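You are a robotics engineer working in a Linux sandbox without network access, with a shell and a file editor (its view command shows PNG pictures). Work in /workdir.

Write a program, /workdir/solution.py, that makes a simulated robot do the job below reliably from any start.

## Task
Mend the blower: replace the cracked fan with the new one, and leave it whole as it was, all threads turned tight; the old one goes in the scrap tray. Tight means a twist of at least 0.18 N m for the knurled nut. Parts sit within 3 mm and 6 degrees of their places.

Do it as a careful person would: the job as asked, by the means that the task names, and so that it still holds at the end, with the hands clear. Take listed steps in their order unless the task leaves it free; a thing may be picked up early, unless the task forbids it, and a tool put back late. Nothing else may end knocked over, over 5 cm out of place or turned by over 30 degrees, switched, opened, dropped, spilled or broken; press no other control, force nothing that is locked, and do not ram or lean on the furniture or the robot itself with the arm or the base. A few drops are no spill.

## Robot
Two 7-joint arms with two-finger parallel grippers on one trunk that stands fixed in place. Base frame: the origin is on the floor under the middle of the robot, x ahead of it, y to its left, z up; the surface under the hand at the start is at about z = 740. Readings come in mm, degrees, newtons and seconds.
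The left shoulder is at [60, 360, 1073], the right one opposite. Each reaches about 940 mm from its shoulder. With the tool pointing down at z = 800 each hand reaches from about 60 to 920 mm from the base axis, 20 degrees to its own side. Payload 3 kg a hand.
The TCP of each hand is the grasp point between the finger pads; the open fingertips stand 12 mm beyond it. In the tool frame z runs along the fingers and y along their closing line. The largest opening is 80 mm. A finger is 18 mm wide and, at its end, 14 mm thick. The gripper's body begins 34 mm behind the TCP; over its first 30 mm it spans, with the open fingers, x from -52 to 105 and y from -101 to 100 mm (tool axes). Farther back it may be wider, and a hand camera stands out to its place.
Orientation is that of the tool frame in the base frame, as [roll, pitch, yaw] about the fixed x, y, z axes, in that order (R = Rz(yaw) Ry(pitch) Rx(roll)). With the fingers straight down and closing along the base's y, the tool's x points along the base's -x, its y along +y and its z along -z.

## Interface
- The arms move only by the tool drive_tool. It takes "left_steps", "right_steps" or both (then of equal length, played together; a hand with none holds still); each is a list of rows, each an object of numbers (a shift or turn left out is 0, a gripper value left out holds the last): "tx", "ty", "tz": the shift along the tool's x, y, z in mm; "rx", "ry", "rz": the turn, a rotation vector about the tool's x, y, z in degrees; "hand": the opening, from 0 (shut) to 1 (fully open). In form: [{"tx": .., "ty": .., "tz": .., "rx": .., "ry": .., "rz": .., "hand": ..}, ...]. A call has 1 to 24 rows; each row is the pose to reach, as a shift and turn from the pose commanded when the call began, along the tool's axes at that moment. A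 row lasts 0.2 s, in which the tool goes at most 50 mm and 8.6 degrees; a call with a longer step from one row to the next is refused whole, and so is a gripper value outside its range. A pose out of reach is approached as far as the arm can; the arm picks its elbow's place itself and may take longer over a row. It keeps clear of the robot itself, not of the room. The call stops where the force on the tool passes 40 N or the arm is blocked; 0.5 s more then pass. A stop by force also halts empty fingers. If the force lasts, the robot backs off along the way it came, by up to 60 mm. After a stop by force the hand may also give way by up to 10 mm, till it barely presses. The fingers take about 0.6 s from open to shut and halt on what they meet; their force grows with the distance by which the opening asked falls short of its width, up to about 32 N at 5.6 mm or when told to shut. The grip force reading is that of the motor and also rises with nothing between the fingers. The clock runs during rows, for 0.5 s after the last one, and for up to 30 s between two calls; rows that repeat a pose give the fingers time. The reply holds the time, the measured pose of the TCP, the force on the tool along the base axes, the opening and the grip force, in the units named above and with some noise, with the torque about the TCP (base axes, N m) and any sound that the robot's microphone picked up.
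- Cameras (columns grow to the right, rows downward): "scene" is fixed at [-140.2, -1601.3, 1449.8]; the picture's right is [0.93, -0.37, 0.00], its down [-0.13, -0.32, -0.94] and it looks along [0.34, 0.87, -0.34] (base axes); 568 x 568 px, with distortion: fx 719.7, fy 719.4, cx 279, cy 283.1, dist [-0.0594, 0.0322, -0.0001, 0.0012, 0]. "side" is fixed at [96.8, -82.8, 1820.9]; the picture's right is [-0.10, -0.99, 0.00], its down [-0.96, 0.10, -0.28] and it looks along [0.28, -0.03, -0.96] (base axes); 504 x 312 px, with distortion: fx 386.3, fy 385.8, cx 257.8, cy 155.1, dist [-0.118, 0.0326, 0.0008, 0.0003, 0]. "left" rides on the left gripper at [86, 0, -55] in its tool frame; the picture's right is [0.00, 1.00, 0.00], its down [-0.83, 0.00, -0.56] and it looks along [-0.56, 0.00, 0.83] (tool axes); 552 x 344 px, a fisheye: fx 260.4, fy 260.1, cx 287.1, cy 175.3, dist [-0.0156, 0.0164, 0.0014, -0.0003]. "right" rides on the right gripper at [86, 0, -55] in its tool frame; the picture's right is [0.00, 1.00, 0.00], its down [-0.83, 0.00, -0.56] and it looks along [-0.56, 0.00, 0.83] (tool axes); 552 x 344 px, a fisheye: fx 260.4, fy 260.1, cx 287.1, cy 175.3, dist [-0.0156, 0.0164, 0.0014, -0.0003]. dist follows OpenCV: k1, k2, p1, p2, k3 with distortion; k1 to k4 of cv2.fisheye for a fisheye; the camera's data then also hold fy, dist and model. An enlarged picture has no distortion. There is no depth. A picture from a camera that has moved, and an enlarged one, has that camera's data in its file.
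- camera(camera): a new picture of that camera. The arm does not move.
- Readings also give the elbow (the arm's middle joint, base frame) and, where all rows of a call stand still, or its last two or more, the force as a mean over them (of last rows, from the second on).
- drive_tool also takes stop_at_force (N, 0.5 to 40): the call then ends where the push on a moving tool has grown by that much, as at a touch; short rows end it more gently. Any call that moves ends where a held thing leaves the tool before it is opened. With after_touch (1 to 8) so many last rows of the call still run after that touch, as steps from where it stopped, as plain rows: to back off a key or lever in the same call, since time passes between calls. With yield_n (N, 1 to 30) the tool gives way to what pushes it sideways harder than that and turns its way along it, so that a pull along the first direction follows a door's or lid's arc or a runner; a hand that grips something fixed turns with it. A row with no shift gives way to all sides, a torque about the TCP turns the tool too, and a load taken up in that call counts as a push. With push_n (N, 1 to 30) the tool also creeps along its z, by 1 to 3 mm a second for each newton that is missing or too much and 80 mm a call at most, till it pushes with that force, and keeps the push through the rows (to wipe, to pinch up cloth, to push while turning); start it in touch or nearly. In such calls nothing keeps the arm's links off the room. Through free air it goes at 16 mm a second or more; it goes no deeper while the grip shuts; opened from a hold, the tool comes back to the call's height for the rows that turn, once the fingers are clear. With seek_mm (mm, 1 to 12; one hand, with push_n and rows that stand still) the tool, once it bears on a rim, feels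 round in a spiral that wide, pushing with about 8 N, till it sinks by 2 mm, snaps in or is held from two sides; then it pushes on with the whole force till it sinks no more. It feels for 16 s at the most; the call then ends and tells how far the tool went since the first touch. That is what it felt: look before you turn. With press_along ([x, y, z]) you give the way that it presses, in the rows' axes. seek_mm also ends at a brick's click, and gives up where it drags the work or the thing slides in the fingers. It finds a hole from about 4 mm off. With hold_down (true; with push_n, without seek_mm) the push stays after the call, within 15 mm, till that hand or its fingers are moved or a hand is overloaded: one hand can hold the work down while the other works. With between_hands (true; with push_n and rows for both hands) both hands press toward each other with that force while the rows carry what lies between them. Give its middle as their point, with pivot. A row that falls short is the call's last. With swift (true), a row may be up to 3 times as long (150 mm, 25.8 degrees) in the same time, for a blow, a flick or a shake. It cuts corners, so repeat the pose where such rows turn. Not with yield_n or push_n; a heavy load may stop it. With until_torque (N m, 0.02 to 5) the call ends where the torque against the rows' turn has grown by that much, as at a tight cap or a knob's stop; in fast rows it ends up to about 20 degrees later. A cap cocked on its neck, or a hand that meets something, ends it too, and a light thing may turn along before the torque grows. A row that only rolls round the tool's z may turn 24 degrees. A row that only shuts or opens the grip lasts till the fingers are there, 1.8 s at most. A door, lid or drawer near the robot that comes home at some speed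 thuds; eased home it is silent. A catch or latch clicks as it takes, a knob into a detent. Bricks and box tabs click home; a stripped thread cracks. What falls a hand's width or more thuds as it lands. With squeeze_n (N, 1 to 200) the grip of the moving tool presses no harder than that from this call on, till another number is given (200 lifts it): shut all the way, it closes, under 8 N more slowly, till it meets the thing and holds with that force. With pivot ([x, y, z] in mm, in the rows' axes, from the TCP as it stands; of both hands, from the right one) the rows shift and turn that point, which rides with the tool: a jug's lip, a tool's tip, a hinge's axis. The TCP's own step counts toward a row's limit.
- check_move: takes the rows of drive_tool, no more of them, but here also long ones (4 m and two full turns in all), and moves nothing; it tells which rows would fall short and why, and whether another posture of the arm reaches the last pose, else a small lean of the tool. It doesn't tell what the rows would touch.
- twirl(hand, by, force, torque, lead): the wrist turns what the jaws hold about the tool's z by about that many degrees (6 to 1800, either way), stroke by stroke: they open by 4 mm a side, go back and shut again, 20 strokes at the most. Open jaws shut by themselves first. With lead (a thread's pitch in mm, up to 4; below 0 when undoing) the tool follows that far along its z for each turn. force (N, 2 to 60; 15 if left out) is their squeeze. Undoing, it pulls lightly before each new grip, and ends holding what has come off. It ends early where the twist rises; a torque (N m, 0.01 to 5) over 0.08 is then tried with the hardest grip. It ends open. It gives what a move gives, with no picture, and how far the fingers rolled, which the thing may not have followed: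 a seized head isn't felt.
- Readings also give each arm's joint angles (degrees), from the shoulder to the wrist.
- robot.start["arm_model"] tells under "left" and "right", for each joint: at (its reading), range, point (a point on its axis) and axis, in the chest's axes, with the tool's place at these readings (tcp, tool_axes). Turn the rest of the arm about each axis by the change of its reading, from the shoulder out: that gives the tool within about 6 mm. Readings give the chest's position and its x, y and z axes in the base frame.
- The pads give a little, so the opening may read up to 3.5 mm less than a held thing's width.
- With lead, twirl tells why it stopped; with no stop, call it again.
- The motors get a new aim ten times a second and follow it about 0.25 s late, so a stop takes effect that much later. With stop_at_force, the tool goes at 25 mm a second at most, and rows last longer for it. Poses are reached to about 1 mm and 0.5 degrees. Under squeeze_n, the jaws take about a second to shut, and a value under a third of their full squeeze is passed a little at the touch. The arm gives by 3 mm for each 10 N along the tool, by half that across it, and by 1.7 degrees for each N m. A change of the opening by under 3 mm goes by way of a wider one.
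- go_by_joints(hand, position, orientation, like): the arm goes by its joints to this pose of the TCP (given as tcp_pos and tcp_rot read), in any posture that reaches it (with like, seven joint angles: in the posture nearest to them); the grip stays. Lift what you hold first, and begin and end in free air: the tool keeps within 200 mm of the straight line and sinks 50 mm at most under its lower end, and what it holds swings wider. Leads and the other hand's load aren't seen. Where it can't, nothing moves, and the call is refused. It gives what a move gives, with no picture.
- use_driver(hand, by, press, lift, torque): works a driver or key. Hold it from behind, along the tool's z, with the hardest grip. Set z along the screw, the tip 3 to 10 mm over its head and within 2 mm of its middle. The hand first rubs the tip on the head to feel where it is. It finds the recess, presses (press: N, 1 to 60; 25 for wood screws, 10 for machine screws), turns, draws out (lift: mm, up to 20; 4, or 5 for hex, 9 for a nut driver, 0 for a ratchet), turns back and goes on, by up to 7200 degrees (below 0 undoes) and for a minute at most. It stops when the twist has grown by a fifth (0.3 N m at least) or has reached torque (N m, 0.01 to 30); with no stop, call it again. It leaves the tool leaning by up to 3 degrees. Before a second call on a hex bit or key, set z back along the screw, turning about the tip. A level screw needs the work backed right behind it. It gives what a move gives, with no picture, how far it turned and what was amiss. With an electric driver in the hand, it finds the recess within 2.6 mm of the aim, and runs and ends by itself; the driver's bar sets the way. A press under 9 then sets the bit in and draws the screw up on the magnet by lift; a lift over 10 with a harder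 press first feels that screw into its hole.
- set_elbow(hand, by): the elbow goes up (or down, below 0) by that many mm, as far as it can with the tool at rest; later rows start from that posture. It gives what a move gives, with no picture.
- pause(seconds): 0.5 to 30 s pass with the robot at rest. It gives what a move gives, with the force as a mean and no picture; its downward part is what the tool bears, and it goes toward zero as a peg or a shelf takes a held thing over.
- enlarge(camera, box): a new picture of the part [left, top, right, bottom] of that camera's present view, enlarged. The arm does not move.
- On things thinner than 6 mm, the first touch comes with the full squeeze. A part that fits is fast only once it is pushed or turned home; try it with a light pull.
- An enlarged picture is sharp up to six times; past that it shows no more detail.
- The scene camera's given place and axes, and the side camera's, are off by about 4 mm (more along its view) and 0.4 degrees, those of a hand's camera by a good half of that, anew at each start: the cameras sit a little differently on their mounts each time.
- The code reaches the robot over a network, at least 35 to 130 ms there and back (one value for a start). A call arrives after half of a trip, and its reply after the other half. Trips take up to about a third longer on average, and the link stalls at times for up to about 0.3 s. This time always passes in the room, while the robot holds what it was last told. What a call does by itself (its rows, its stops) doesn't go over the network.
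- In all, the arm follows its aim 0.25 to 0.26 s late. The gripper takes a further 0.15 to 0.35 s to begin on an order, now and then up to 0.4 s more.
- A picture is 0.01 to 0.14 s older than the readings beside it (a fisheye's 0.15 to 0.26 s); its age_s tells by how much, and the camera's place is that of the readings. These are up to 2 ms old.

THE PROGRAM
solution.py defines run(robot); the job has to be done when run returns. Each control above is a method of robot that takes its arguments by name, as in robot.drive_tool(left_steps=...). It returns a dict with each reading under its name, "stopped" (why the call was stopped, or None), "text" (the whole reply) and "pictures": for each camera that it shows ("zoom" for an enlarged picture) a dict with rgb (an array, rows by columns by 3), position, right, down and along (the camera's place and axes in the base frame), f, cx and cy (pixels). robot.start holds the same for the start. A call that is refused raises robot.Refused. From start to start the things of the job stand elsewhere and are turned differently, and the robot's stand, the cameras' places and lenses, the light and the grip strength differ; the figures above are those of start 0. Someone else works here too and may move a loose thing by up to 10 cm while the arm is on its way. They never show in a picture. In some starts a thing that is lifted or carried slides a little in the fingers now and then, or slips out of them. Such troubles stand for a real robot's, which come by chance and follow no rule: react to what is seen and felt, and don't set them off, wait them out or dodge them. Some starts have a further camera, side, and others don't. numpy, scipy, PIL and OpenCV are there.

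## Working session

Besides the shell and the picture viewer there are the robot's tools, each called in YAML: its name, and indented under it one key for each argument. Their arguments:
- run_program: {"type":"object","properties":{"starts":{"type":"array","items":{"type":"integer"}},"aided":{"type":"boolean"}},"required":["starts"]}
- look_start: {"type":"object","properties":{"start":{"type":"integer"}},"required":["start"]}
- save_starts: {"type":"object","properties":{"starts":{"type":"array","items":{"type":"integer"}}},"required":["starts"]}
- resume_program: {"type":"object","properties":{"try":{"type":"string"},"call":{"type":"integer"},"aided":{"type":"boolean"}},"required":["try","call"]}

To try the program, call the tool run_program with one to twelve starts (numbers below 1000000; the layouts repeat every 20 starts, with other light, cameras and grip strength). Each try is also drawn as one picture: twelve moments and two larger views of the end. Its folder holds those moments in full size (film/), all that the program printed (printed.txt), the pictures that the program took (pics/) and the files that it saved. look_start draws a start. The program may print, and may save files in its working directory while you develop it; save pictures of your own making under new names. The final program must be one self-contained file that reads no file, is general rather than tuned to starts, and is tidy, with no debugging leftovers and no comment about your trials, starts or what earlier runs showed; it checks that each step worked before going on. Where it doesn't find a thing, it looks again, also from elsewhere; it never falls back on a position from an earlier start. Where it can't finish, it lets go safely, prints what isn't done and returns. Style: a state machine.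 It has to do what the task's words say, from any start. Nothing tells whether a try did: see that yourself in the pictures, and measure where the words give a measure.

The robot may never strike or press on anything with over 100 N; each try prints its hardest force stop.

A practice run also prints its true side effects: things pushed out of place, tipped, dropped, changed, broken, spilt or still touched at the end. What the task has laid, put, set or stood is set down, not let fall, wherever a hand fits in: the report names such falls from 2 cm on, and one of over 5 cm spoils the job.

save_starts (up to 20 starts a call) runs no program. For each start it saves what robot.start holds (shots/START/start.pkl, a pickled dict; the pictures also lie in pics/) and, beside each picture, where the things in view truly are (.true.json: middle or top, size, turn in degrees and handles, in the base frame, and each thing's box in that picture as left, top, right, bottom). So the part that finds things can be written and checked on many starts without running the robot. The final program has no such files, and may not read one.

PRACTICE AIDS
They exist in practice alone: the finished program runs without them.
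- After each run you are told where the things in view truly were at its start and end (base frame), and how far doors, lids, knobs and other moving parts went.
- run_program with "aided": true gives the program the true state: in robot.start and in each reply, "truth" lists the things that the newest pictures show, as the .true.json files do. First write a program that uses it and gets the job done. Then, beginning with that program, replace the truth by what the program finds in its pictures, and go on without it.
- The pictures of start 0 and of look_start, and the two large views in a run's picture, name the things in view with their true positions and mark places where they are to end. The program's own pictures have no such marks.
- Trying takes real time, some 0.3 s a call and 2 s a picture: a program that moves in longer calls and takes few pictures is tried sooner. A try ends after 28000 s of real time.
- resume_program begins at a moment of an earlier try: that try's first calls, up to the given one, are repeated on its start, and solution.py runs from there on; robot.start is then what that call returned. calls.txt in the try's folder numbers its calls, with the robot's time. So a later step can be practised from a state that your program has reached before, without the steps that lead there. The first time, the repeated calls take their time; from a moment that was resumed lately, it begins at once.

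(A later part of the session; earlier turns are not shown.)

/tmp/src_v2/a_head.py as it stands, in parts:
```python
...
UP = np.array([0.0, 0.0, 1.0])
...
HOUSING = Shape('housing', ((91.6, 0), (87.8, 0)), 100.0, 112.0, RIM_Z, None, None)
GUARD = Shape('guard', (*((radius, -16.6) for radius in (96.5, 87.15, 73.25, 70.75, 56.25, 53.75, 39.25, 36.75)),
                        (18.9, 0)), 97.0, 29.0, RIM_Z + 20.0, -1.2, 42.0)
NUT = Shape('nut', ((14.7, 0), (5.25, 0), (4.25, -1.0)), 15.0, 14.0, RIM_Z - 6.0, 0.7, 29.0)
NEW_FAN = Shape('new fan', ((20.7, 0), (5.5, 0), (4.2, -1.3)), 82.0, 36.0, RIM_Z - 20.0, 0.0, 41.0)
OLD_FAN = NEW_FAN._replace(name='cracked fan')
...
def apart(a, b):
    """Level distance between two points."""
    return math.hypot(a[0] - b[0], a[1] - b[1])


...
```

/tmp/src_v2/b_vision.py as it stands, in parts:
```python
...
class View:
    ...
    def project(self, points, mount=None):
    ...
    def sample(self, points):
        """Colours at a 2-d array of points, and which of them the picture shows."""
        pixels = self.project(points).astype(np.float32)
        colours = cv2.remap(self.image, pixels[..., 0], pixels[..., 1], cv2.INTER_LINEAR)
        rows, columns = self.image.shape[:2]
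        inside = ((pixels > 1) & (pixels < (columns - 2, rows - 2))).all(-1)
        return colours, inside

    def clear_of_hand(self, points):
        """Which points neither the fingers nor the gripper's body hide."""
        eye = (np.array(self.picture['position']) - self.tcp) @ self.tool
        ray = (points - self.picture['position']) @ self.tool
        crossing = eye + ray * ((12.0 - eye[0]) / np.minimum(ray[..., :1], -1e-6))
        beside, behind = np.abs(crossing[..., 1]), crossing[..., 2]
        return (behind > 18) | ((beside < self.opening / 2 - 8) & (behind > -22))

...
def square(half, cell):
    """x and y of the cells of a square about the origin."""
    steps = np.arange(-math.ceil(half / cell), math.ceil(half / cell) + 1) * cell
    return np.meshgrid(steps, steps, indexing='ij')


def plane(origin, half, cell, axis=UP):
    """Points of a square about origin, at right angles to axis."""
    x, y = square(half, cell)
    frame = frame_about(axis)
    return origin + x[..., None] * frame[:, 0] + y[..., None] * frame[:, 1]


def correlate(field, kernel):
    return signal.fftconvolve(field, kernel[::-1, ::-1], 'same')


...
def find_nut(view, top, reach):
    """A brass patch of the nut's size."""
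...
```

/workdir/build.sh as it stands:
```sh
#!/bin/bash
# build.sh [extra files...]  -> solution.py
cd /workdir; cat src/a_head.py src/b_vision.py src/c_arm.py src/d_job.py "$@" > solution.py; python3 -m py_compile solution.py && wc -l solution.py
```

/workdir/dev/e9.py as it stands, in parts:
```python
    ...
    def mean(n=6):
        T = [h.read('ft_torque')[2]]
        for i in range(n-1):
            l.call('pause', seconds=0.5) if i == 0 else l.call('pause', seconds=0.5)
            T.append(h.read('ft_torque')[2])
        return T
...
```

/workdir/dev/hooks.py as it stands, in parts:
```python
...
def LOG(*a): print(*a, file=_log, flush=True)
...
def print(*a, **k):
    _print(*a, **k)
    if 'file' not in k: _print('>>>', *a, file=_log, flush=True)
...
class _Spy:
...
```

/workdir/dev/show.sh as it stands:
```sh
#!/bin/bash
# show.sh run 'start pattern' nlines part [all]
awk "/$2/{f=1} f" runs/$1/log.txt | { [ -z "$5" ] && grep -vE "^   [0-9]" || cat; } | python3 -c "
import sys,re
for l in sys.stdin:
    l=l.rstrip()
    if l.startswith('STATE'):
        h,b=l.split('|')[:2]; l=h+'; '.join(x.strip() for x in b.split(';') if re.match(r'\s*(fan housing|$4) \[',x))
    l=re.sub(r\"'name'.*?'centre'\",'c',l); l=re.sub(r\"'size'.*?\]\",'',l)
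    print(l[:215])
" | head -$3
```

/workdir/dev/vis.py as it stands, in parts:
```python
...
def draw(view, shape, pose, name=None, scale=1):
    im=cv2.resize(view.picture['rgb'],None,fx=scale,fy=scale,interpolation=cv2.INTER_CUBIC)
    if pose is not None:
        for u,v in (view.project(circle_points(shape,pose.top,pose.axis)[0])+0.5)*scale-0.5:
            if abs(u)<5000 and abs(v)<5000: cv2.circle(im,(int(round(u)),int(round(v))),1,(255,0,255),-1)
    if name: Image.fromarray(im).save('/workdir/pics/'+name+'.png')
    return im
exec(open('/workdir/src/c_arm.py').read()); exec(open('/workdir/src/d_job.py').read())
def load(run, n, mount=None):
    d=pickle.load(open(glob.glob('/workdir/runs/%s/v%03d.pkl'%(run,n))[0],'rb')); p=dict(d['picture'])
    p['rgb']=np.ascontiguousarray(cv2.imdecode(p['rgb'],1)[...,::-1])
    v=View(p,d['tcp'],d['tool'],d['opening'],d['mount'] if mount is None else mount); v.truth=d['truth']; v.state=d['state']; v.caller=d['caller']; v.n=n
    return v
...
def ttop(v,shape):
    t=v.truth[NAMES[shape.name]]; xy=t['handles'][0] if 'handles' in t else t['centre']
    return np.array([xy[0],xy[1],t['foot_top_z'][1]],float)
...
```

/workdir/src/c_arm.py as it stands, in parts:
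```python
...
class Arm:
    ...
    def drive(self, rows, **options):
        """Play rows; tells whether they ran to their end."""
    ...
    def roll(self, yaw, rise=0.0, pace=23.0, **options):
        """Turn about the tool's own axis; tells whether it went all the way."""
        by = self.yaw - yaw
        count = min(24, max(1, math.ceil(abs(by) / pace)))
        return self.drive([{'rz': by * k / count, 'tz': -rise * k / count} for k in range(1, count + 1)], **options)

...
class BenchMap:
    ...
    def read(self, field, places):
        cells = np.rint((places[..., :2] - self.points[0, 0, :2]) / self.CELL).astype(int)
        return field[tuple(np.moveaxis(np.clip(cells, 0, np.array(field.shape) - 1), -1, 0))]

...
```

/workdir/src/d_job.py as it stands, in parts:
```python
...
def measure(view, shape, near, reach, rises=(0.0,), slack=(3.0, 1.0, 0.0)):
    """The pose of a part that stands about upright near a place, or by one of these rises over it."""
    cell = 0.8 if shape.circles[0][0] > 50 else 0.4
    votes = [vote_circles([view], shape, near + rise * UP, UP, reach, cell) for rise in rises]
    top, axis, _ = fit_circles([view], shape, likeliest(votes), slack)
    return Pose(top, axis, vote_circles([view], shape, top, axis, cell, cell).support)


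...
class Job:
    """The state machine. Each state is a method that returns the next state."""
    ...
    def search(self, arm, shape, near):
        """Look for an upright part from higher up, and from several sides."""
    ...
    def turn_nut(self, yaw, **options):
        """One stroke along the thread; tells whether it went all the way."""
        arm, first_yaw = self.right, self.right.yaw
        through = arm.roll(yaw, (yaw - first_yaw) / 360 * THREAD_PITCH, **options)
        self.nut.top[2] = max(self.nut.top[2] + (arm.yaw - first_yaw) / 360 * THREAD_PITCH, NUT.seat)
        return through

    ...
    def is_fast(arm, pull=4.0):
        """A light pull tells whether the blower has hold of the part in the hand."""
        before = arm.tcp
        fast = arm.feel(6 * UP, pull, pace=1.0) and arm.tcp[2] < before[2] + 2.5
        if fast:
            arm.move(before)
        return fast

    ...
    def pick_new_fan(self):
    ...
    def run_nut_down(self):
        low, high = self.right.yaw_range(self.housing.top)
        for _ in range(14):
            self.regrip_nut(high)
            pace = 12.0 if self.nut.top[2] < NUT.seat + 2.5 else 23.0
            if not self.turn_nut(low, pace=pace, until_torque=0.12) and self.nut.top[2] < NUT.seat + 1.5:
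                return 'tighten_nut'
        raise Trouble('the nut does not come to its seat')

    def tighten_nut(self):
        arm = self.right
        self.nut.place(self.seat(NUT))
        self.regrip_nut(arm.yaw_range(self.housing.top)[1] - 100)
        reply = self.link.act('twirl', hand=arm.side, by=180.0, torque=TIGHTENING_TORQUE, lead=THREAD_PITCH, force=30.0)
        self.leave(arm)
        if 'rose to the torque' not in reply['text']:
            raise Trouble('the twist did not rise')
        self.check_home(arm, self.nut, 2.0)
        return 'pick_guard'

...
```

View /workdir/runs/023_start121/film.png

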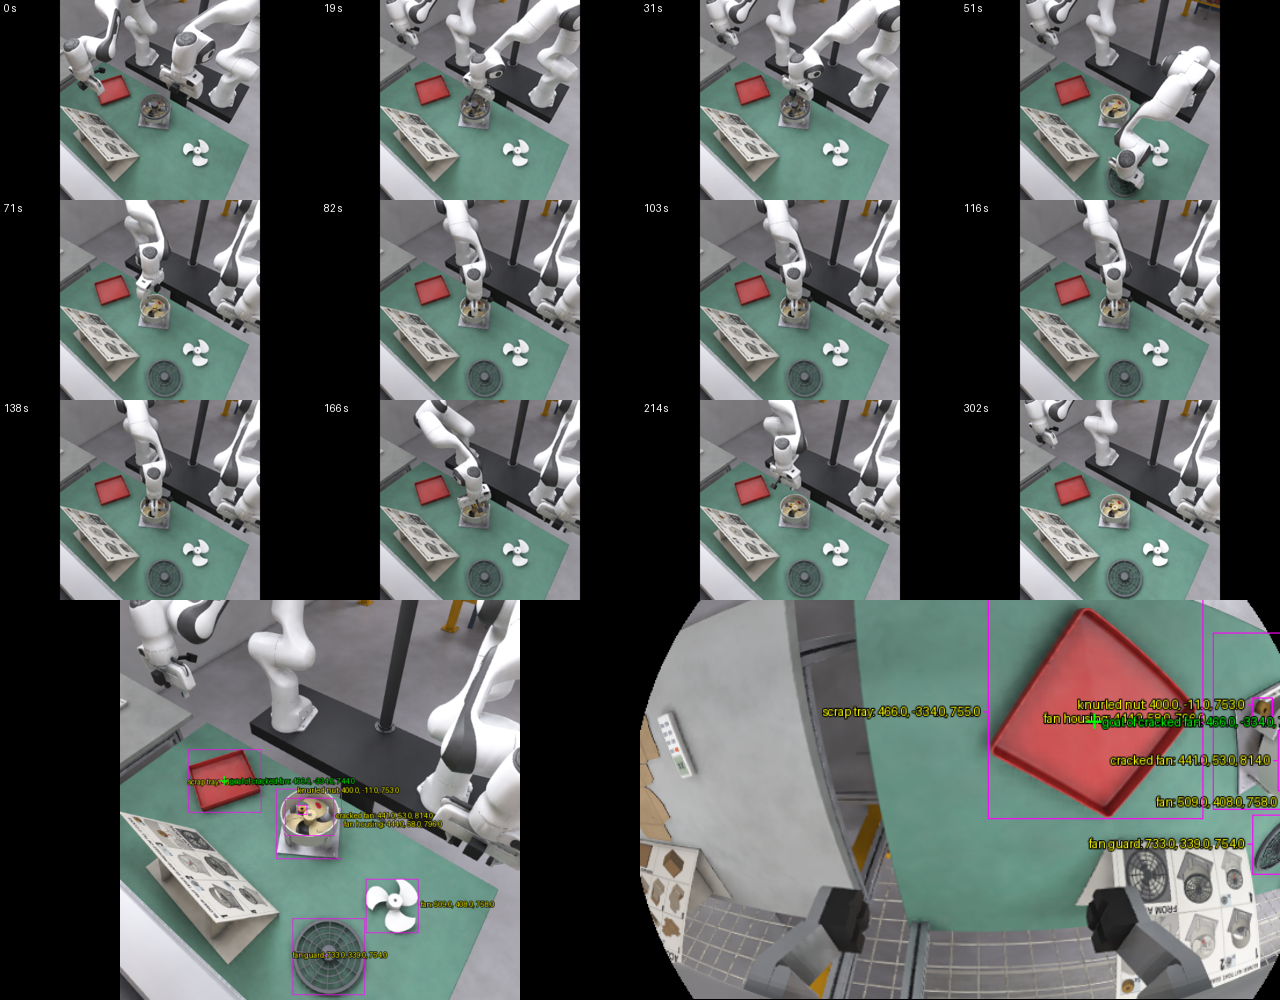

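```bash
cd /workdir; python3 - <<'E'
import sys; sys.path.insert(0,'dev')
from vis import *
ims=[]
for run,n in (('023_start121',21),('023_start121',18),('022_start112',22),('022_start105',40)):
    try:
        v=load(run,n); ims.append(cv2.resize(v.picture['rgb'],(560,560)))
    except Exception as e: print(e)
import os
# housing without fan
import re
L=open('runs/023_start113/log.txt').read()
n=int(re.search(r'STATE pick_new_fan.*?MEASURE v(\d+) housing',L,re.S).group(1))
ims[3:]=[cv2.resize(load('023_start113',n).picture['rgb'],(560,560))]
Image.fromarray(np.vstack([np.hstack(ims[:2]),np.hstack(ims[2:4])])).save('pics/under.png')
E
```

```text
(no output)
```

View /workdir/pics/under.png

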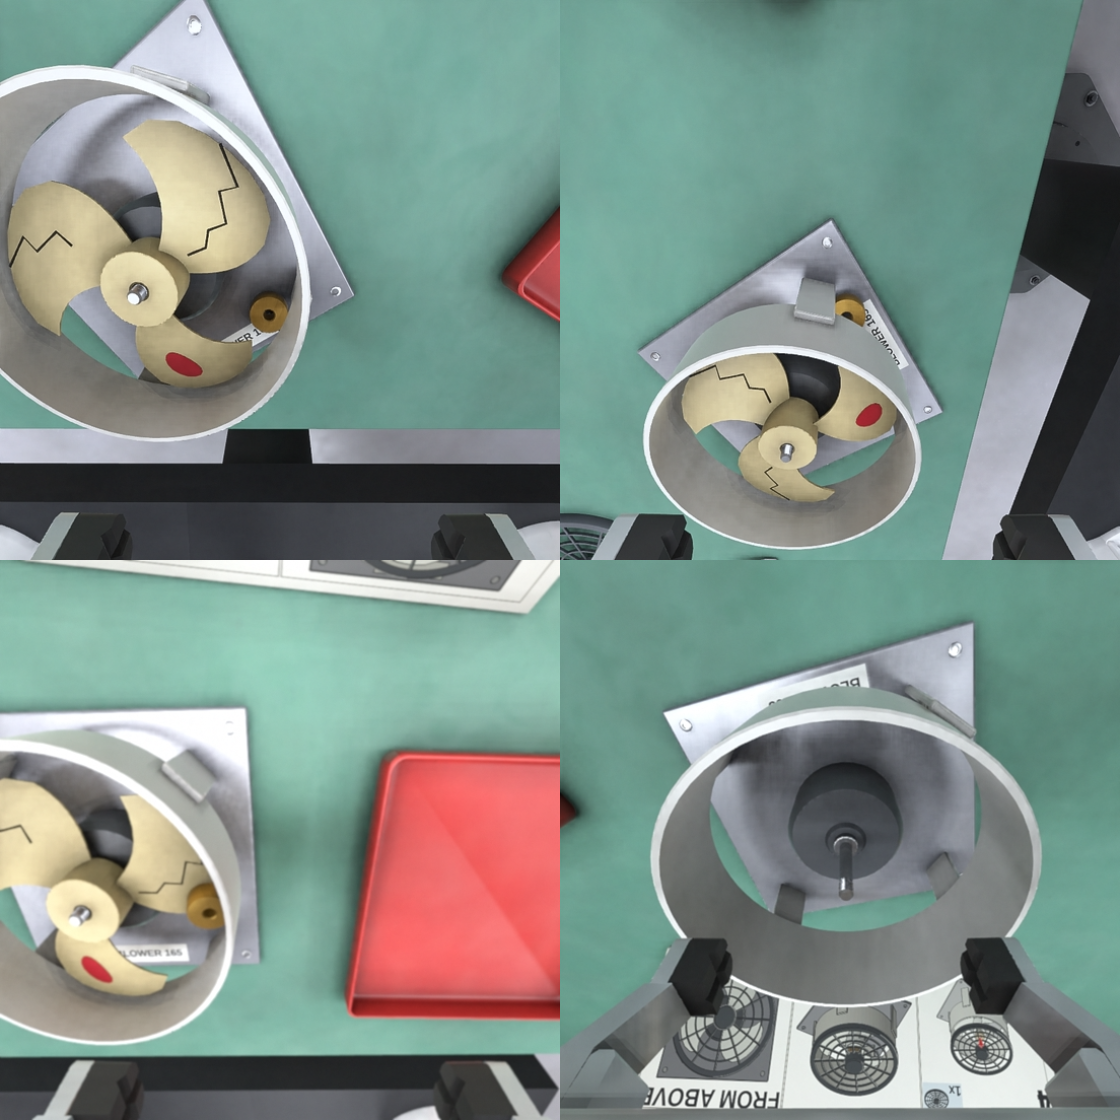

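```bash
cd /workdir; grep -E " 30[0-7]\.[0-9] s" runs/023_start115/calls.txt; python3 - <<'E'
import glob,re
for f in sorted(glob.glob('runs/02[23]*/log.txt')+glob.glob('runs/015*/log.txt')):
    L=open(f).read().split('\n')
    for i,l in enumerate(L):
        if l.startswith('STATE start_nut'):
            h=re.search(r'fan housing \[(.*?)\]',l).group(1).split(); n=re.search(r'knurled nut \[(.*?)\]',l).group(1).split()
            z=[re.search(r'\[(.*?)\]',L[i+k][L[i+k].index('}'):]).group(1).split(',')[2] for k in (1,2)]
            j=next(k for k in range(i+1,len(L)) if L[k].startswith('STATE'))
            print(f[5:-8],[float(a)-float(b) for a,b in zip(n[:2],h[:2])],z,j-i-1,end=' ; ')
E
cat > dev/e11.py <<'E'

def run(robot):
    j = Job(_Spy(robot)); a = j.right
    def st(): LOG('      ', {t['name'][-7:]: (t['centre'][:2], t['yaw'], t['tilt'], t['foot_top_z'][1]) for t in j.link.readings.get('truth') or [] if t['name'] in ('fan housing', 'knurled nut')})
    a.drive([{}, {}], push_n=4.0, seek_mm=3.0); st()
    a.roll(a.yaw - 280, push_n=4.0, until_torque=0.15); st()
    j.is_fast(a); st()
E
./build.sh dev/hooks.py dev/e11.py
```

```text
173 300.4 s drive_tool
174 301.2 s drive_tool
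175 302.7 s drive_tool
176 306.8 s drive_tool
015_start53 [1.0, 0.0] [' 856.7', ' 853.4'] 4 ; 015_start54 [1.0, 2.0] [' 857.8', ' 853.8'] 4 ; 015_start55 [1.0, 1.0] [' 856.3', ' 853.1'] 4 ; 015_start56 [1.0, 3.0] [' 857.5', ' 853.2'] 4 ; 015_start57 [0.0, 2.0] [' 856.4', ' 853.2'] 4 ; 015_start58 [2.0, 1.0] [' 857.5', ' 853.4'] 4 ; 015_start59 [0.0, 0.0] [' 856.7', ' 853.3'] 4 ; 015_start60 [1.0, 1.0] [' 856.6', ' 853.2'] 4 ; 015_start65 [2.0, 1.0] [' 856.7', ' 852.8'] 4 ; 015_start69 [1.0, 1.0] [' 856.3', ' 853.1'] 4 ; 015_start70 [1.0, 0.0] [' 856.1', ' 852.8'] 4 ; 015_start71 [0.0, 2.0] [' 857.3', ' 853.5'] 4 ; 022_start102 [1.0, 2.0] [' 857.7', ' 854.2'] 4 ; 022_start103 [2.0, 1.0] [' 856.6', ' 853.5'] 4 ; 022_start106 [2.0, 1.0] [' 857.3', ' 854.2'] 4 ; 022_start107 [1.0, 1.0] [' 856.6', ' 853.7'] 4 ; 022_start110 [1.0, 1.0] [' 856.4', ' 853.6'] 4 ; 023_start113 [1.0, 2.0] [' 857.3', ' 853.3'] 4 ; 023_start114 [2.0, 2.0] [' 856.6', ' 853.7'] 4 ; 023_start115 [1.0, 2.0] [' 857.6', ' 857.7'] 13 ; 023_start115 [1.0, 1.0] [' 856.9', ' 853.8'] 4 ; 023_start116 [0.0, 2.0] [' 856.8', ' 853.8'] 4 ; 023_start117 [0.0, 1.0] [' 857.0', ' 853.5'] 4 ; 023_start118 [1.0, 1.0] [' 855.7', ' 852.7'] 4 ; 023_start119 [0.0, 1.0] [' 860.0', ' 856.4'] 4 ; 023_start120 [1.0, 1.0] [' 857.6', ' 853.7'] 4 ; 023_start124 [1.0, 2.0] [' 856.5', ' 853.2'] 4 ; 023_start128 [1.0, 1.0] [' 856.8', ' 855.8'] 4 ; 023_start132 [1.0, 2.0] [' 854.4', ' 853.4'] 4 ; 1248 solution.py
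```

```bash
cd /workdir; cat > dev/nut1.py <<'E'
import sys, re; sys.path.insert(0,'dev')
from vis import *
V={'nut':[], 'new fan':[], 'guard':[]}
for f in sorted(glob.glob('runs/02[23]*/log.txt')+glob.glob('runs/015*/log.txt')):
    run=f.split('/')[1]; st=''
    for l in open(f):
        if l.startswith('STATE'): st=l.split()[1]
        m=re.match(r'  MEASURE v(\d+) (nut|new fan|guard) ',l)
        if m and st.startswith('bring'): V[m.group(2)].append(load(run,int(m.group(1))))
def test(shape,label,**k):
    E=[]
    for v in V[shape.name]:
        p=measure(v,shape,v.tcp-shape.grip*UP,12.0,**{**dict(rises=range(-8,5,2),slack=(3.,3.,5.)),**k})
        t=ttop(v,shape); E.append([*((p.top-t)@v.tool),*((p.axis@v.tool)[:2]*57.3),((t-v.tcp)@v.tool)[2],p.support])
    E=np.array(E); print(label,len(E),'mean',E.mean(0),'sd',E.std(0))
if __name__=='__main__':
    test(NUT,'nut'); test(NEW_FAN,'fan'); test(GUARD,'guard')
    for r in (14.3,14.5): test(NUT._replace(circles=((r,0),*NUT.circles[1:])),'nut r%s'%r)
    for r in (20.3,20.5): test(NEW_FAN._replace(circles=((r,0),*NEW_FAN.circles[1:])),'fan r%s'%r)
    ims=[draw(v,NUT,measure(v,NUT,v.tcp-0.7*UP,12.0,rises=range(-8,5,2),slack=(3.,3.,5.))) for v in V['nut'][:2]]
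    Image.fromarray(np.hstack([cv2.resize(i,(500,500)) for i in ims])).save('pics/nut_held.png')
E
python3 dev/nut1.py
```

```text
nut 29 mean [-1.5   0.37  0.61 -0.04 -0.01  0.79  0.85] sd [0.62 0.57 0.39 0.3  0.25 0.93 0.03]
fan 28 mean [-0.78  0.2   1.39 -0.24  0.09 -0.44  0.65] sd [0.85 0.69 0.64 0.24 0.28 1.03 0.06]
guard 28 mean [ 0.16 -0.05  0.65  0.11 -0.03 -1.17  0.5 ] sd [0.84 0.71 0.48 0.22 0.23 1.97 0.01]
nut r14.3 29 mean [ 0.48  0.38 -0.71  0.03 -0.01  0.79  0.85] sd [0.61 0.56 0.42 0.29 0.25 0.93 0.03]
nut r14.5 29 mean [-0.55  0.37 -0.02  0.01 -0.01  0.79  0.85] sd [0.59 0.56 0.39 0.32 0.25 0.93 0.03]
fan r20.3 28 mean [ 0.76  0.19  0.41 -0.21  0.05 -0.44  0.64] sd [0.83 0.68 0.62 0.25 0.27 1.03 0.06]
fan r20.5 28 mean [-0.    0.19  0.89 -0.23  0.05 -0.44  0.65] sd [0.81 0.68 0.62 0.24 0.28 1.03 0.06]
```

resume_program:
  try: "023_start115"
  call: 175
  aided: true

```text
start 115: the program ran to its end; ended at 313 s after 4 calls; force stops 0; side effects: fu nut is still touched; picture: runs/024_start115/film.png
truly, at the start (base frame, mm): fan housing middle [458.0, -130.0, 796.0], turned -122.0 degrees; fan middle [649.0, 138.0, 758.0], turned -147.0 degrees; knurled nut middle [458.0, -130.0, 839.0], turned -122.0 degrees; fan guard middle [458.0, -130.0, 858.0], turned -122.0 degrees; cracked fan middle [453.0, -130.0, 814.0], turned -122.0 degrees; scrap top [499.0, -477.0, 744.0], turned -105.0 degrees; scrap tray middle [499.0, -477.0, 755.0], turned -105.0 degrees; leaflet middle [793.0, -241.0, 873.0], turned -101.0 degrees
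truly, at the end (base frame, mm): fan housing middle [453.0, -132.0, 796.0], turned -121.0 degrees; fan middle [448.0, -131.0, 814.0], turned -120.0 degrees; knurled nut middle [453.0, -132.0, 845.0], turned 119.0 degrees; fan guard middle [410.0, 145.0, 754.0], turned -122.0 degrees; cracked fan middle [493.0, -477.0, 762.0], turned -120.0 degrees; scrap top [499.0, -477.0, 744.0], turned -105.0 degrees; leaflet middle [793.0, -241.0, 873.0], turned -101.0 degrees; scrap tray middle [499.0, -477.0, 755.0], turned -105.0 degrees
```

```bash
cd /workdir; cat runs/024_start115/log.txt | cut -c1-400
```

```text
   307.6 r drive n2 {'push_n': 4.0, 'seek_mm': 3.0} [454.9, -133.4, 853.7] [-179.9, 0.4, 39.2] F [0.6, 0.1, -0.6] T -0.01 w 28.1 44.2 stopped in row 2 (right hand): it sank and bears again, or is held from two sides; the commanded pose is now the measured one
       {'housing': ([458.0, -131.0], -121.0, 0, 852.0), 'led nut': ([458.0, -131.0], 39.0, 0, 853.0)}
   311.6 r drive n13 {'push_n': 4.0, 'until_torque': 0.15} [454.9, -134.6, 852.7] [-179.8, -0.1, 119.0] F [-1.6, -5.3, 4.4] T 0.02 w 28.1 43.9 
       {'housing': ([453.0, -132.0], -121.0, 0, 852.0), 'led nut': ([453.0, -132.0], 119.0, 0, 853.0)}
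   312.4 r drive n7 {'stop_at_force': 4.0} [454.9, -134.6, 852.7] [-179.9, -0.1, 118.7] F [1.0, -3.1, -0.3] T 0.01 w 28.1 44.1 stopped in row 1 (right hand): the force on the tool changed by as much as was asked; the commanded pose now lies on the row's line, as far along as the tool got
   313.2 r drive n1  [454.9, -134.6, 852.7] [-179.9, -0.1, 118.7] F [0.2, -2.9, 0.5] T 0.05 w 28.1 44.1 
       {'housing': ([453.0, -132.0], -121.0, 0, 852.0), 'led nut': ([453.0, -132.0], 119.0, 0, 853.0)}
```

View /workdir/pics/nut_held.png

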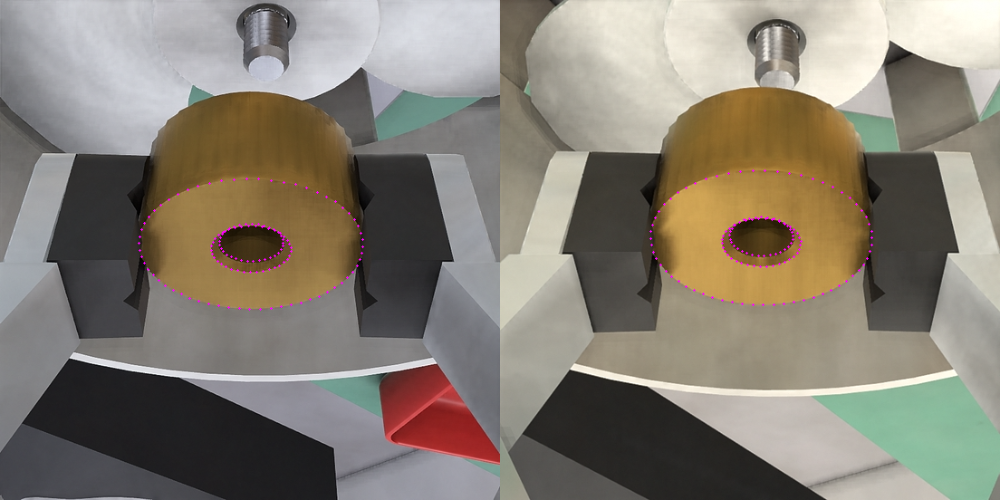

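```bash
cd /workdir; sed -i "s/Shape('nut', ((14.7, 0)/Shape('nut', ((14.4, 0)/; s/Shape('new fan', ((20.7, 0)/Shape('new fan', ((20.5, 0)/" src/a_head.py; grep -n "Shape('n" src/a_head.py; python3 - <<'E'
import glob,re
for f in sorted(glob.glob('runs/023*/log.txt')):
    L=open(f).read().split('\n')
    for i,l in enumerate(L):
        if l.startswith('STATE tighten_nut'):
            g=lambda x: re.search(r'\] *\[|\[([-\d., ]+)\] \[',x).group(1).split(',')[2]
            tw=next(x for x in L[i:] if 'twirl' in x)
            print(f[5:-8],g(L[i-2]),g(L[i-1]),L[i-1][-130:-60], '|', tw[-150:])
E
dev/show.sh 023_start113 'STATE run_nut_down' 70 'knurled nut' all 2>/dev/null | grep -E "until|twirl|STATE|MEAS" | cut -c1-200 | head -14
```

```text
32:NUT = Shape('nut', ((14.4, 0), (5.25, 0), (4.25, -1.0)), 15.0, 14.0, RIM_Z - 6.0, 0.7, 29.0)
33:NEW_FAN = Shape('new fan', ((20.5, 0), (5.5, 0), (4.2, -1.3)), 82.0, 36.0, RIM_Z - 20.0, 0.0, 41.0)
023_start113  847.0  846.4  -0.01 w 28.0 30.1 stopped in row 17 (right hand): the torque grew by  | .0, 0.3, -80.9] F [-0.7, 1.2, 0.4] T -0.03 w 45.2 0.2 fingers rolled: 22.0 | strokes: 2 | stopped: the twist at the wrist rose to the torque asked for
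023_start114  847.0  846.3 T 0.16 w 28.1 40.1 stopped in row 24 (right hand): the torque grew by  | .0, 0.1, -56.4] F [-0.3, 0.2, -0.8] T 0.02 w 44.2 0.1 fingers rolled: 11.0 | strokes: 2 | stopped: the twist at the wrist rose to the torque asked for
023_start115  847.0  846.4 T 0.04 w 28.0 44.2 stopped in row 24 (right hand): the torque grew by  | .0, 0.0, -69.4] F [-0.3, 0.7, -0.1] T -0.02 w 44.2 0.0 fingers rolled: 2.0 | strokes: 2 | stopped: the twist at the wrist rose to the torque asked for
023_start116  847.3  846.4 T 0.05 w 28.2 36.1 stopped in row 21 (right hand): the torque grew by  | 80.0, 0.1, -54.1] F [-0.2, 0.1, 0.0] T 0.03 w 44.7 0.1 fingers rolled: 2.0 | strokes: 2 | stopped: the twist at the wrist rose to the torque asked for
023_start117  847.0  846.5  T 0.0 w 28.1 32.2 stopped in row 17 (right hand): the torque grew by  | 0.0, 0.1, -73.6] F [-0.7, 1.1, -0.9] T 0.0 w 45.3 0.1 fingers rolled: 22.0 | strokes: 2 | stopped: the twist at the wrist rose to the torque asked for
023_start118  846.9  846.4 T 0.05 w 28.0 30.7 stopped in row 15 (right hand): the torque grew by  | 0.0, 0.1, -68.5] F [0.3, -0.8, -0.9] T 0.0 w 44.8 0.1 fingers rolled: 11.0 | strokes: 2 | stopped: the twist at the wrist rose to the torque asked for
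023_start119  846.5  846.2 T 0.02 w 28.1 38.8 stopped in row 16 (right hand): the torque grew by  | 0.0, -0.2, -48.8] F [-0.2, -0.3, 0.3] T 0.0 w 44.3 0.0 fingers rolled: 2.0 | strokes: 2 | stopped: the twist at the wrist rose to the torque asked for
023_start120  847.5  847.1  -0.01 w 28.3 38.2 stopped in row 11 (right hand): the torque grew by  | 0.0, 0.4, -63.4] F [-0.4, 1.0, 0.6] T -0.04 w 45.3 0.0 fingers rolled: 2.0 | strokes: 2 | stopped: the twist at the wrist rose to the torque asked for
023_start124  846.3  845.6 T 0.09 w 28.3 30.3 stopped in row 19 (right hand): the torque grew by  | , 0.3, -56.6] F [-0.6, -0.3, -1.0] T -0.02 w 44.2 0.1 fingers rolled: 11.0 | strokes: 2 | stopped: the twist at the wrist rose to the torque asked for
023_start128  846.2  845.9 T 0.05 w 28.2 35.5 stopped in row 15 (right hand): the torque grew by  | 0, 0.5, -167.3] F [-0.7, 0.5, 0.4] T -0.01 w 45.5 0.0 fingers rolled: 99.0 | strokes: 4 | stopped: the twist at the wrist rose to the torque asked for
023_start132  846.4  845.8  -0.07 w 28.5 27.2 stopped in row 16 (right hand): the torque grew by  | 9.9, 0.1, -61.0] F [-0.3, -0.3, 0.0] T 0.0 w 44.3 0.0 fingers rolled: 11.0 | strokes: 2 | stopped: the twist at the wrist rose to the torque asked for
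STATE run_nut_down 319.5 fan housing [547. -11. 852.] -76.0 0; knurled nut [547. -11. 853.] 152.0 0
   329.9 r drive n13 {'until_torque': 0.12} [547.8, -12.2, 852.5] [179.9, 0.0, 115.7] F [-1.7, -0.3, 2.1] T 0.02 w 28.2 29.9
   339.3 r drive n13 {'until_torque': 0.12} [546.9, -11.0, 850.9] [-179.9, -0.3, 115.7] F [1.0, -1.1, 0.8] T -0.08 w 28.0 30.2
   349.8 r drive n13 {'until_torque': 0.12} [547.4, -10.3, 850.0] [180.0, -0.3, 115.9] F [-0.2, -0.6, -3.3] T -0.01 w 28.2 29.1
   360.2 r drive n13 {'until_torque': 0.12} [547.6, -12.8, 849.4] [-179.9, -0.1, 115.2] F [-1.1, -3.5, -0.7] T -0.04 w 28.1 29.8
   372.8 r drive n24 {'until_torque': 0.12} [546.5, -11.1, 848.2] [-179.9, 0.2, 115.7] F [-4.3, -3.0, 3.8] T -0.02 w 28.6 30.1
   384.8 r drive n24 {'until_torque': 0.12} [546.9, -9.9, 846.8] [180.0, 0.2, 115.4] F [-1.2, 3.6, 1.5] T -0.03 w 28.3 30.2
   394.6 r drive n24 {'until_torque': 0.12} [547.5, -10.9, 846.4] [-179.8, -0.1, -141.2] F [0.6, -0.1, 0.9] T -0.01 w 28.0 30.1 stopped in row 17 (right hand): the torque grew by the amount asked; the
STATE tighten_nut 394.6 fan housing [547. -11. 852.] -76.0 0; knurled nut [547. -11. 846.] 38.0 0
   412.6 r twirl n0 {'by': 180.0, 'torque': 0.27, 'lead': 1.25, 'force': 30.0} [547.7, -11.9, 846.1] [180.0, 0.3, -80.9] F [-0.7, 1.2, 0.4] T -0.03 w 45.2 0.2 fingers rolled: 22.0 | strokes: 2 | stopp
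  MEASURE v28 housing [547.9  -9.6 852.3] axis [0. 0.] sup 0.77 intool [-24.7   1.   54.9] err [-0.1  1.4  0.3] tilt 0 yaw -76.0
  MEASURE v29 nut [548.6 -10.2 846.1] axis [ 1.1 -0.2] sup 0.83 intool [-25.5   0.4  61.2] err [0.6 0.8 0.1] tilt 0 yaw 26.0
STATE pick_guard 418.8 fan housing [548. -11. 852.] -76.0 0; knurled nut [548. -11. 846.] 26.0 0
  MEASURE v30 housing [546.   -9.8 851.7] axis [0. 0.] sup 0.79 intool [-22.9  -1.1  55.2] err [-2.   1.2 -0.3] tilt 0 yaw -76.0
```

```bash
cd /workdir; python3 - <<'E'
import glob,re,numpy as np,collections
np.set_printoptions(precision=2,suppress=True)
R=collections.defaultdict(list)
for f in sorted(glob.glob('runs/02[23]*/log.txt')+glob.glob('runs/015*/log.txt')):
    st=''
    for l in open(f):
        if l.startswith('STATE'): st=l.split()[1]
        m=re.match(r'  MEASURE v(\d+) (housing|guard|nut|new fan|cracked fan) .*intool \[(.*?)\] err \[(.*?)\]',l)
        if m and st not in ('recover','put_straight'):
            e=np.array(m.group(4).split(),float); it=np.array(m.group(3).split(),float)
            if np.abs(e).max()<6 and not (st in('undo_nut','pull_guard')): R[(m.group(2),st)].append(e)
for k,a in sorted(R.items()):
    a=np.array(a); print(k,len(a),a.mean(0),a.std(0),np.hypot(a[:,0],a[:,1]).max().round(1))
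E
python3 - <<'E'
p='/workdir/src/d_job.py'; s=open(p).read()
s=s.replace("pace = 12.0 if self.nut.top[2] < NUT.seat + 2.5 else 23.0\n            if not self.turn_nut(low, pace=pace, until_torque=0.12) and self.nut.top[2] < NUT.seat + 1.5:",
"near_seat = self.nut.top[2] < NUT.seat + 3.2\n            if not self.turn_nut(low, pace=12.0 if near_seat else 23.0, until_torque=0.12) and near_seat:")
s=s.replace("by=180.0, torque","by=720.0, torque")
open(p,'w').write(s)
E
grep -n "near_seat\|by=720" src/d_job.py
```

```text
('cracked fan', 'pull_old_fan') 37 [-0.69  0.31  1.01] [0.84 0.73 0.48] 2.7
('cracked fan', 'scrap_old_fan') 30 [-0.11  0.11  0.5 ] [0.68 0.67 0.38] 2.0
('guard', 'bring_guard') 28 [-0.15 -0.01 -0.65] [0.82 0.73 0.48] 2.0
('guard', 'park_guard') 36 [ 0.08  0.1  -0.17] [0.74 0.71 0.27] 1.8
('guard', 'pick_guard') 33 [-0.02  0.21 -0.12] [0.83 0.74 0.23] 1.8
('guard', 'press_guard') 28 [0.11 0.04 0.15] [0.75 0.67 0.35] 1.9
('housing', 'pick_guard') 33 [-0.36  0.24 -0.3 ] [0.73 0.76 0.3 ] 2.3
('housing', 'pick_new_fan') 37 [-0.46  0.21 -0.32] [0.79 0.78 0.24] 2.2
('housing', 'pick_nut') 31 [ 0.06 -0.02 -0.01] [0.59 0.73 0.24] 1.8
('housing', 'seat_new_fan') 29 [-0.53  0.18 -0.37] [0.81 0.8  0.28] 2.6
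('housing', 'tighten_nut') 28 [0.   0.03 0.07] [0.58 0.8  0.37] 1.6
('new fan', 'bring_new_fan') 28 [ 0.66 -0.06 -1.39] [0.82 0.85 0.64] 2.3
('new fan', 'pick_new_fan') 36 [-0.82  0.32  0.31] [0.8  0.77 0.36] 2.5
('new fan', 'seat_new_fan') 29 [-0.98  0.18  0.38] [0.95 0.76 0.7 ] 2.8
('nut', 'bring_nut') 29 [-0.7  -1.36 -0.61] [0.67 0.58 0.38] 3.0
('nut', 'park_nut') 31 [ 1.74  0.12 -1.01] [0.65 0.56 0.26] 2.8
('nut', 'pick_nut') 31 [ 1.54  0.1  -0.87] [0.71 0.63 0.24] 2.9
('nut', 'tighten_nut') 28 [ 0.81  0.07 -0.31] [0.58 0.75 0.34] 2.0
480:            near_seat = self.nut.top[2] < NUT.seat + 3.2
481:            if not self.turn_nut(low, pace=12.0 if near_seat else 23.0, until_torque=0.12) and near_seat:
489:        reply = self.link.act('twirl', hand=arm.side, by=720.0, torque=TIGHTENING_TORQUE, lead=THREAD_PITCH, force=30.0)
```

```bash
cd /workdir; python3 - <<'E'
import sys; sys.path.insert(0,'dev')
from vis import *
ims=[]
for n in (28,30,32):
    v=load('023_start115',n); t=ttop(v,NUT); p=find_nut(v,t,150.)
    px=v.project(t); print(n,p.top,round(p.support,2),px,v.image[int(px[1])-2:int(px[1])+3,int(px[0])+3].mean(0))
    red, green, blue = np.moveaxis(v.image + 2, -1, 0)
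    bench = (green > 1.15 * red) & (green > 1.03 * blue) & (green > 40); usual=np.median(v.image[bench]+2,0); print(usual,bench.sum())
    pts=plane(t-7*UP,14,3.5); c,_=v.sample(pts); l=np.log((c+2)/usual); print((l[...,0]-l[...,1])[2:-2,2:-2].ravel().round(2)[::3],(l[...,2]-l[...,1])[2:-2,2:-2].ravel().round(2)[::3])
    ims.append(v.picture['rgb'])
Image.fromarray(np.hstack([ims[0],ims[2]])).save('pics/nut_none.png')
E
```

```text
28 [ 337. -645.  754.] 0.09 [285.1  112.09] [173.8 141.6  76.8]
[122. 154. 134.] 63124
[0.38 0.38 0.39 0.39 0.45 0.43 0.45 0.45 0.41] [-0.39 -0.38 -0.37 -0.39 -0.65 -0.43 -0.49 -0.53 -0.41]
30 [ 328.  -646.5  754. ] 0.09 [287.91 115.17] [122.4  96.4  44. ]
[118. 149. 130.] 69308
[0.39 0.4  0.4  0.4  0.55 0.4  0.55 0.39 0.39] [-0.4  -0.41 -0.38 -0.4  -1.12 -0.4  -1.14 -0.38 -0.39]
32 [ 335.5 -646.5  754. ] 0.76 [285.48 118.19] [84.  60.8 22.4]
[124. 156. 136.] 45339
[0.53 0.51 0.53 0.51 0.62 0.53 0.51 0.52 0.52] [-0.57 -0.54 -0.71 -0.54 -2.17 -0.56 -0.52 -0.57 -0.56]
```

View /workdir/pics/nut_none.png

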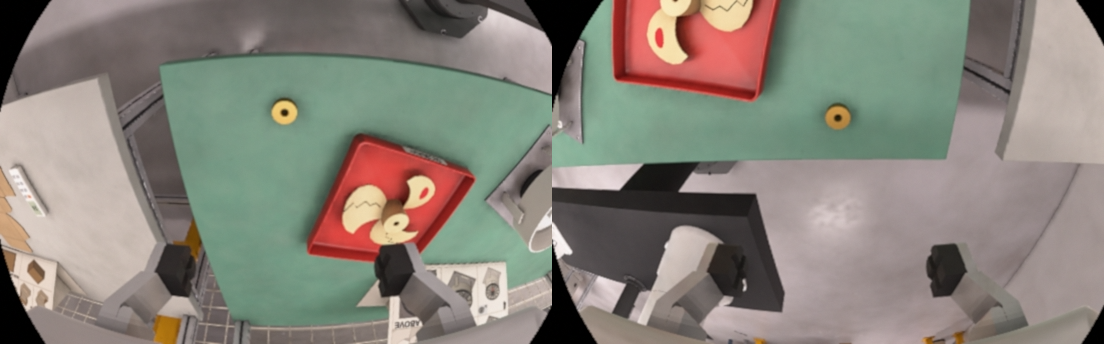

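```bash
cd /workdir; cat > dev/nut2.py <<'E'
import sys, re; sys.path.insert(0,'dev')
from vis import *
def variants(v, top, reach):
    cell=1.5; middle=top-7*UP; points=plane(middle,reach+35,cell)
    red, green, blue = np.moveaxis(v.image + 2, -1, 0)
    bench = (green > 1.15 * red) & (green > 1.03 * blue) & (green > 40)
    usual = np.median(v.image[bench] + 2, 0) if bench.sum() > 500 else np.array([100.0, 140.0, 125.0])
    c,seen=v.sample(points); seen&=v.clear_of_hand(points)&(c.max(-1)>12)
    r,g,b=np.moveaxis(np.log((c+2)/usual),-1,0); warm,cool=r-g,b-g
    radius=np.hypot(*square(32,cell)); inner,outer=radius<15,(radius>24)&(radius<32); K=inner/inner.sum()-outer/outer.sum()
    out=[]
    for m in ((warm>0.45)&(cool<-0.5),(warm>0.28)&(cool<-0.33),(warm>0.25)&(cool<-0.28),(warm>0.2)&(cool<-0.2)):
        s=correlate((m&seen).astype(float),K); d=np.linalg.norm(points-middle,axis=-1)
        out+= [s[d<8].max(), s[(d>30)&(d<reach)].max()]
    return out
R=[]
for f in sorted(glob.glob('runs/02[23]*/log.txt')+glob.glob('runs/01[57]*/log.txt')):
    run=f.split('/')[1]
    for p in sorted(glob.glob(f'runs/{run}/v*.pkl')):
        d=pickle.load(open(p,'rb'))
        if d['picture'].get('model')!='fisheye' or 'knurled nut' not in d['truth']: continue
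        v=load(run,int(p[-7:-4])); t=ttop(v,NUT); px=v.project(t)
        if d['state'] in('survey','pull_guard','park_guard') or not(20<px[0]<530 and 15<px[1]<330) or not v.clear_of_hand(t[None])[0]: continue
        dist=np.linalg.norm(t-v.picture['position'])
        if dist>450: continue
        h=ttop(v,HOUSING) if 'fan housing' in v.truth else t*0
        kind='bench' if t[2]<757 and apart(t,h)>160 else 'shaft' if apart(t,h)<4 else None
        if kind: R.append((kind,run,v.n,dist,variants(v,t,150.)))
for kind in('bench','shaft'):
    a=np.array([r[4] for r in R if r[0]==kind]); print(kind,len(a))
    for k in range(4): print(k,'true',np.percentile(a[:,2*k],(0,3,10,50)),'false',np.percentile(a[:,2*k+1],(50,90,97,100)),'wrong',(a[:,2*k+1]>a[:,2*k]).sum(),'missed',(a[:,2*k]<.5).sum())
print([(r[1],r[2],round(r[3]),np.round(r[4][2:4],2)) for r in R if r[4][2]<0.5][:10])
E
python3 dev/nut2.py
```

```text
bench 50
0 true [0.   0.05 0.13 0.39] false [0.   0.   0.01 0.01] wrong 1 missed 34
1 true [0.   0.33 0.61 0.98] false [0.   0.03 0.04 0.04] wrong 1 missed 2
2 true [0.   0.39 0.94 1.  ] false [0.   0.05 0.06 0.11] wrong 1 missed 2
3 true [0.03 0.45 0.98 1.  ] false [0.01 0.17 0.51 0.53] wrong 2 missed 2
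shaft 127
0 true [0.   0.11 0.36 0.9 ] false [0.   0.02 0.04 0.09] wrong 1 missed 18
1 true [0.   0.44 0.62 0.94] false [0.   0.02 0.05 0.12] wrong 1 missed 7
2 true [0.01 0.48 0.79 0.95] false [0.01 0.04 0.12 0.55] wrong 0 missed 5
3 true [0.03 0.53 0.79 0.88] false [0.46 0.56 0.61 0.75] wrong 2 missed 4
[('015_start69', 17, 330, array([0.  , 0.01])), ('017_start81', 11, 242, array([0.46, 0.  ])), ('017_start81', 14, 242, array([0.46, 0.02])), ('017_start85', 8, 228, array([0.16, 0.  ])), ('017_start90', 11, 262, array([0.47, 0.  ])), ('022_start103', 46, 228, array([0.12, 0.  ])), ('022_start103', 49, 231, array([0., 0.])), ('022_start103', 52, 217, array([0.4, 0. ])), ('023_start118', 17, 336, array([0.18, 0.04]))]
```

```bash
cd /workdir; ls; wc -l src/*.py; cat build.sh; cat src/a_head.py
```

```text
__pycache__
build.sh
dev
pics
runs
shots
solution.py
src
start0
   77 src/a_head.py
  262 src/b_vision.py
  275 src/c_arm.py
  559 src/d_job.py
 1173 total
#!/bin/bash
# build.sh [extra files...]  -> solution.py
cd /workdir; cat src/a_head.py src/b_vision.py src/c_arm.py src/d_job.py "$@" > solution.py; python3 -m py_compile solution.py && wc -l solution.py
"""Mend the blower: exchange its cracked fan for the new one.

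The left hand takes the guard and the new fan, the right hand the nut and the
cracked fan. Everything is found with the hand cameras. Lengths are in mm,
angles in degrees, places in the base frame.
"""
import math
from collections import Counter, namedtuple

import cv2
import numpy as np
from scipy import ndimage, optimize, signal
from scipy.spatial.transform import Rotation

UP = np.array([0.0, 0.0, 1.0])
BENCH_Z = 740.0
RIM_Z = BENCH_Z + 112.0
TRAY_FLOOR_Z = BENCH_Z + 4.0
TRAY_RIM_Z = BENCH_Z + 30.0
TRAY_SIDE = 220.0

# A round part is placed by the middle of its top face.
#   circles: its edges as (radius, height over the top), the plainest first
#   seat:    height of its top on the blower
#   grip:    height of the TCP over its top when it is held
#   width:   diameter where it is held
Shape = namedtuple('Shape', 'name circles radius height seat grip width')

HOUSING = Shape('housing', ((91.6, 0), (87.8, 0)), 100.0, 112.0, RIM_Z, None, None)
GUARD = Shape('guard', (*((radius, -16.6) for radius in (96.5, 87.15, 73.25, 70.75, 56.25, 53.75, 39.25, 36.75)),
                        (18.9, 0)), 97.0, 29.0, RIM_Z + 20.0, -1.2, 42.0)
NUT = Shape('nut', ((14.4, 0), (5.25, 0), (4.25, -1.0)), 15.0, 14.0, RIM_Z - 6.0, 0.7, 29.0)
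NEW_FAN = Shape('new fan', ((20.5, 0), (5.5, 0), (4.2, -1.3)), 82.0, 36.0, RIM_Z - 20.0, 0.0, 41.0)
OLD_FAN = NEW_FAN._replace(name='cracked fan')

Pose = namedtuple('Pose', 'top axis support')


def turned(axis, angle):
    return Rotation.from_euler(axis, angle, degrees=True).as_matrix()


def wrapped(angle, period=360.0):
    return (angle + period / 2) % period - period / 2


def at_height(point, z):
    return np.array([point[0], point[1], z], float)


def apart(a, b):
    """Level distance between two points."""
    return math.hypot(a[0] - b[0], a[1] - b[1])


def angle_between(a, b):
    return math.degrees(math.acos(min(1.0, float(np.dot(a, b)))))


def likeliest(poses):
    return max(poses, key=lambda pose: pose.support)


def frame_about(axis):
    """The least turn that takes the vertical to this axis."""
    hinge = np.cross(UP, axis)
    return Rotation.from_rotvec(hinge / np.sinc(math.acos(min(1.0, axis[2])) / math.pi)).as_matrix()


def axes_about(axis, step, rings):
    """Directions a step apart, on so many rings about an axis."""
    axes = []
    for tilt in range(0, step * rings + 1, step):
        count = max(1, round(360 * math.sin(math.radians(tilt)) / step))
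        axes += [frame_about(axis) @ turned('yz', (tilt, 360 * k / count)) @ UP for k in range(count)]
    return axes
```

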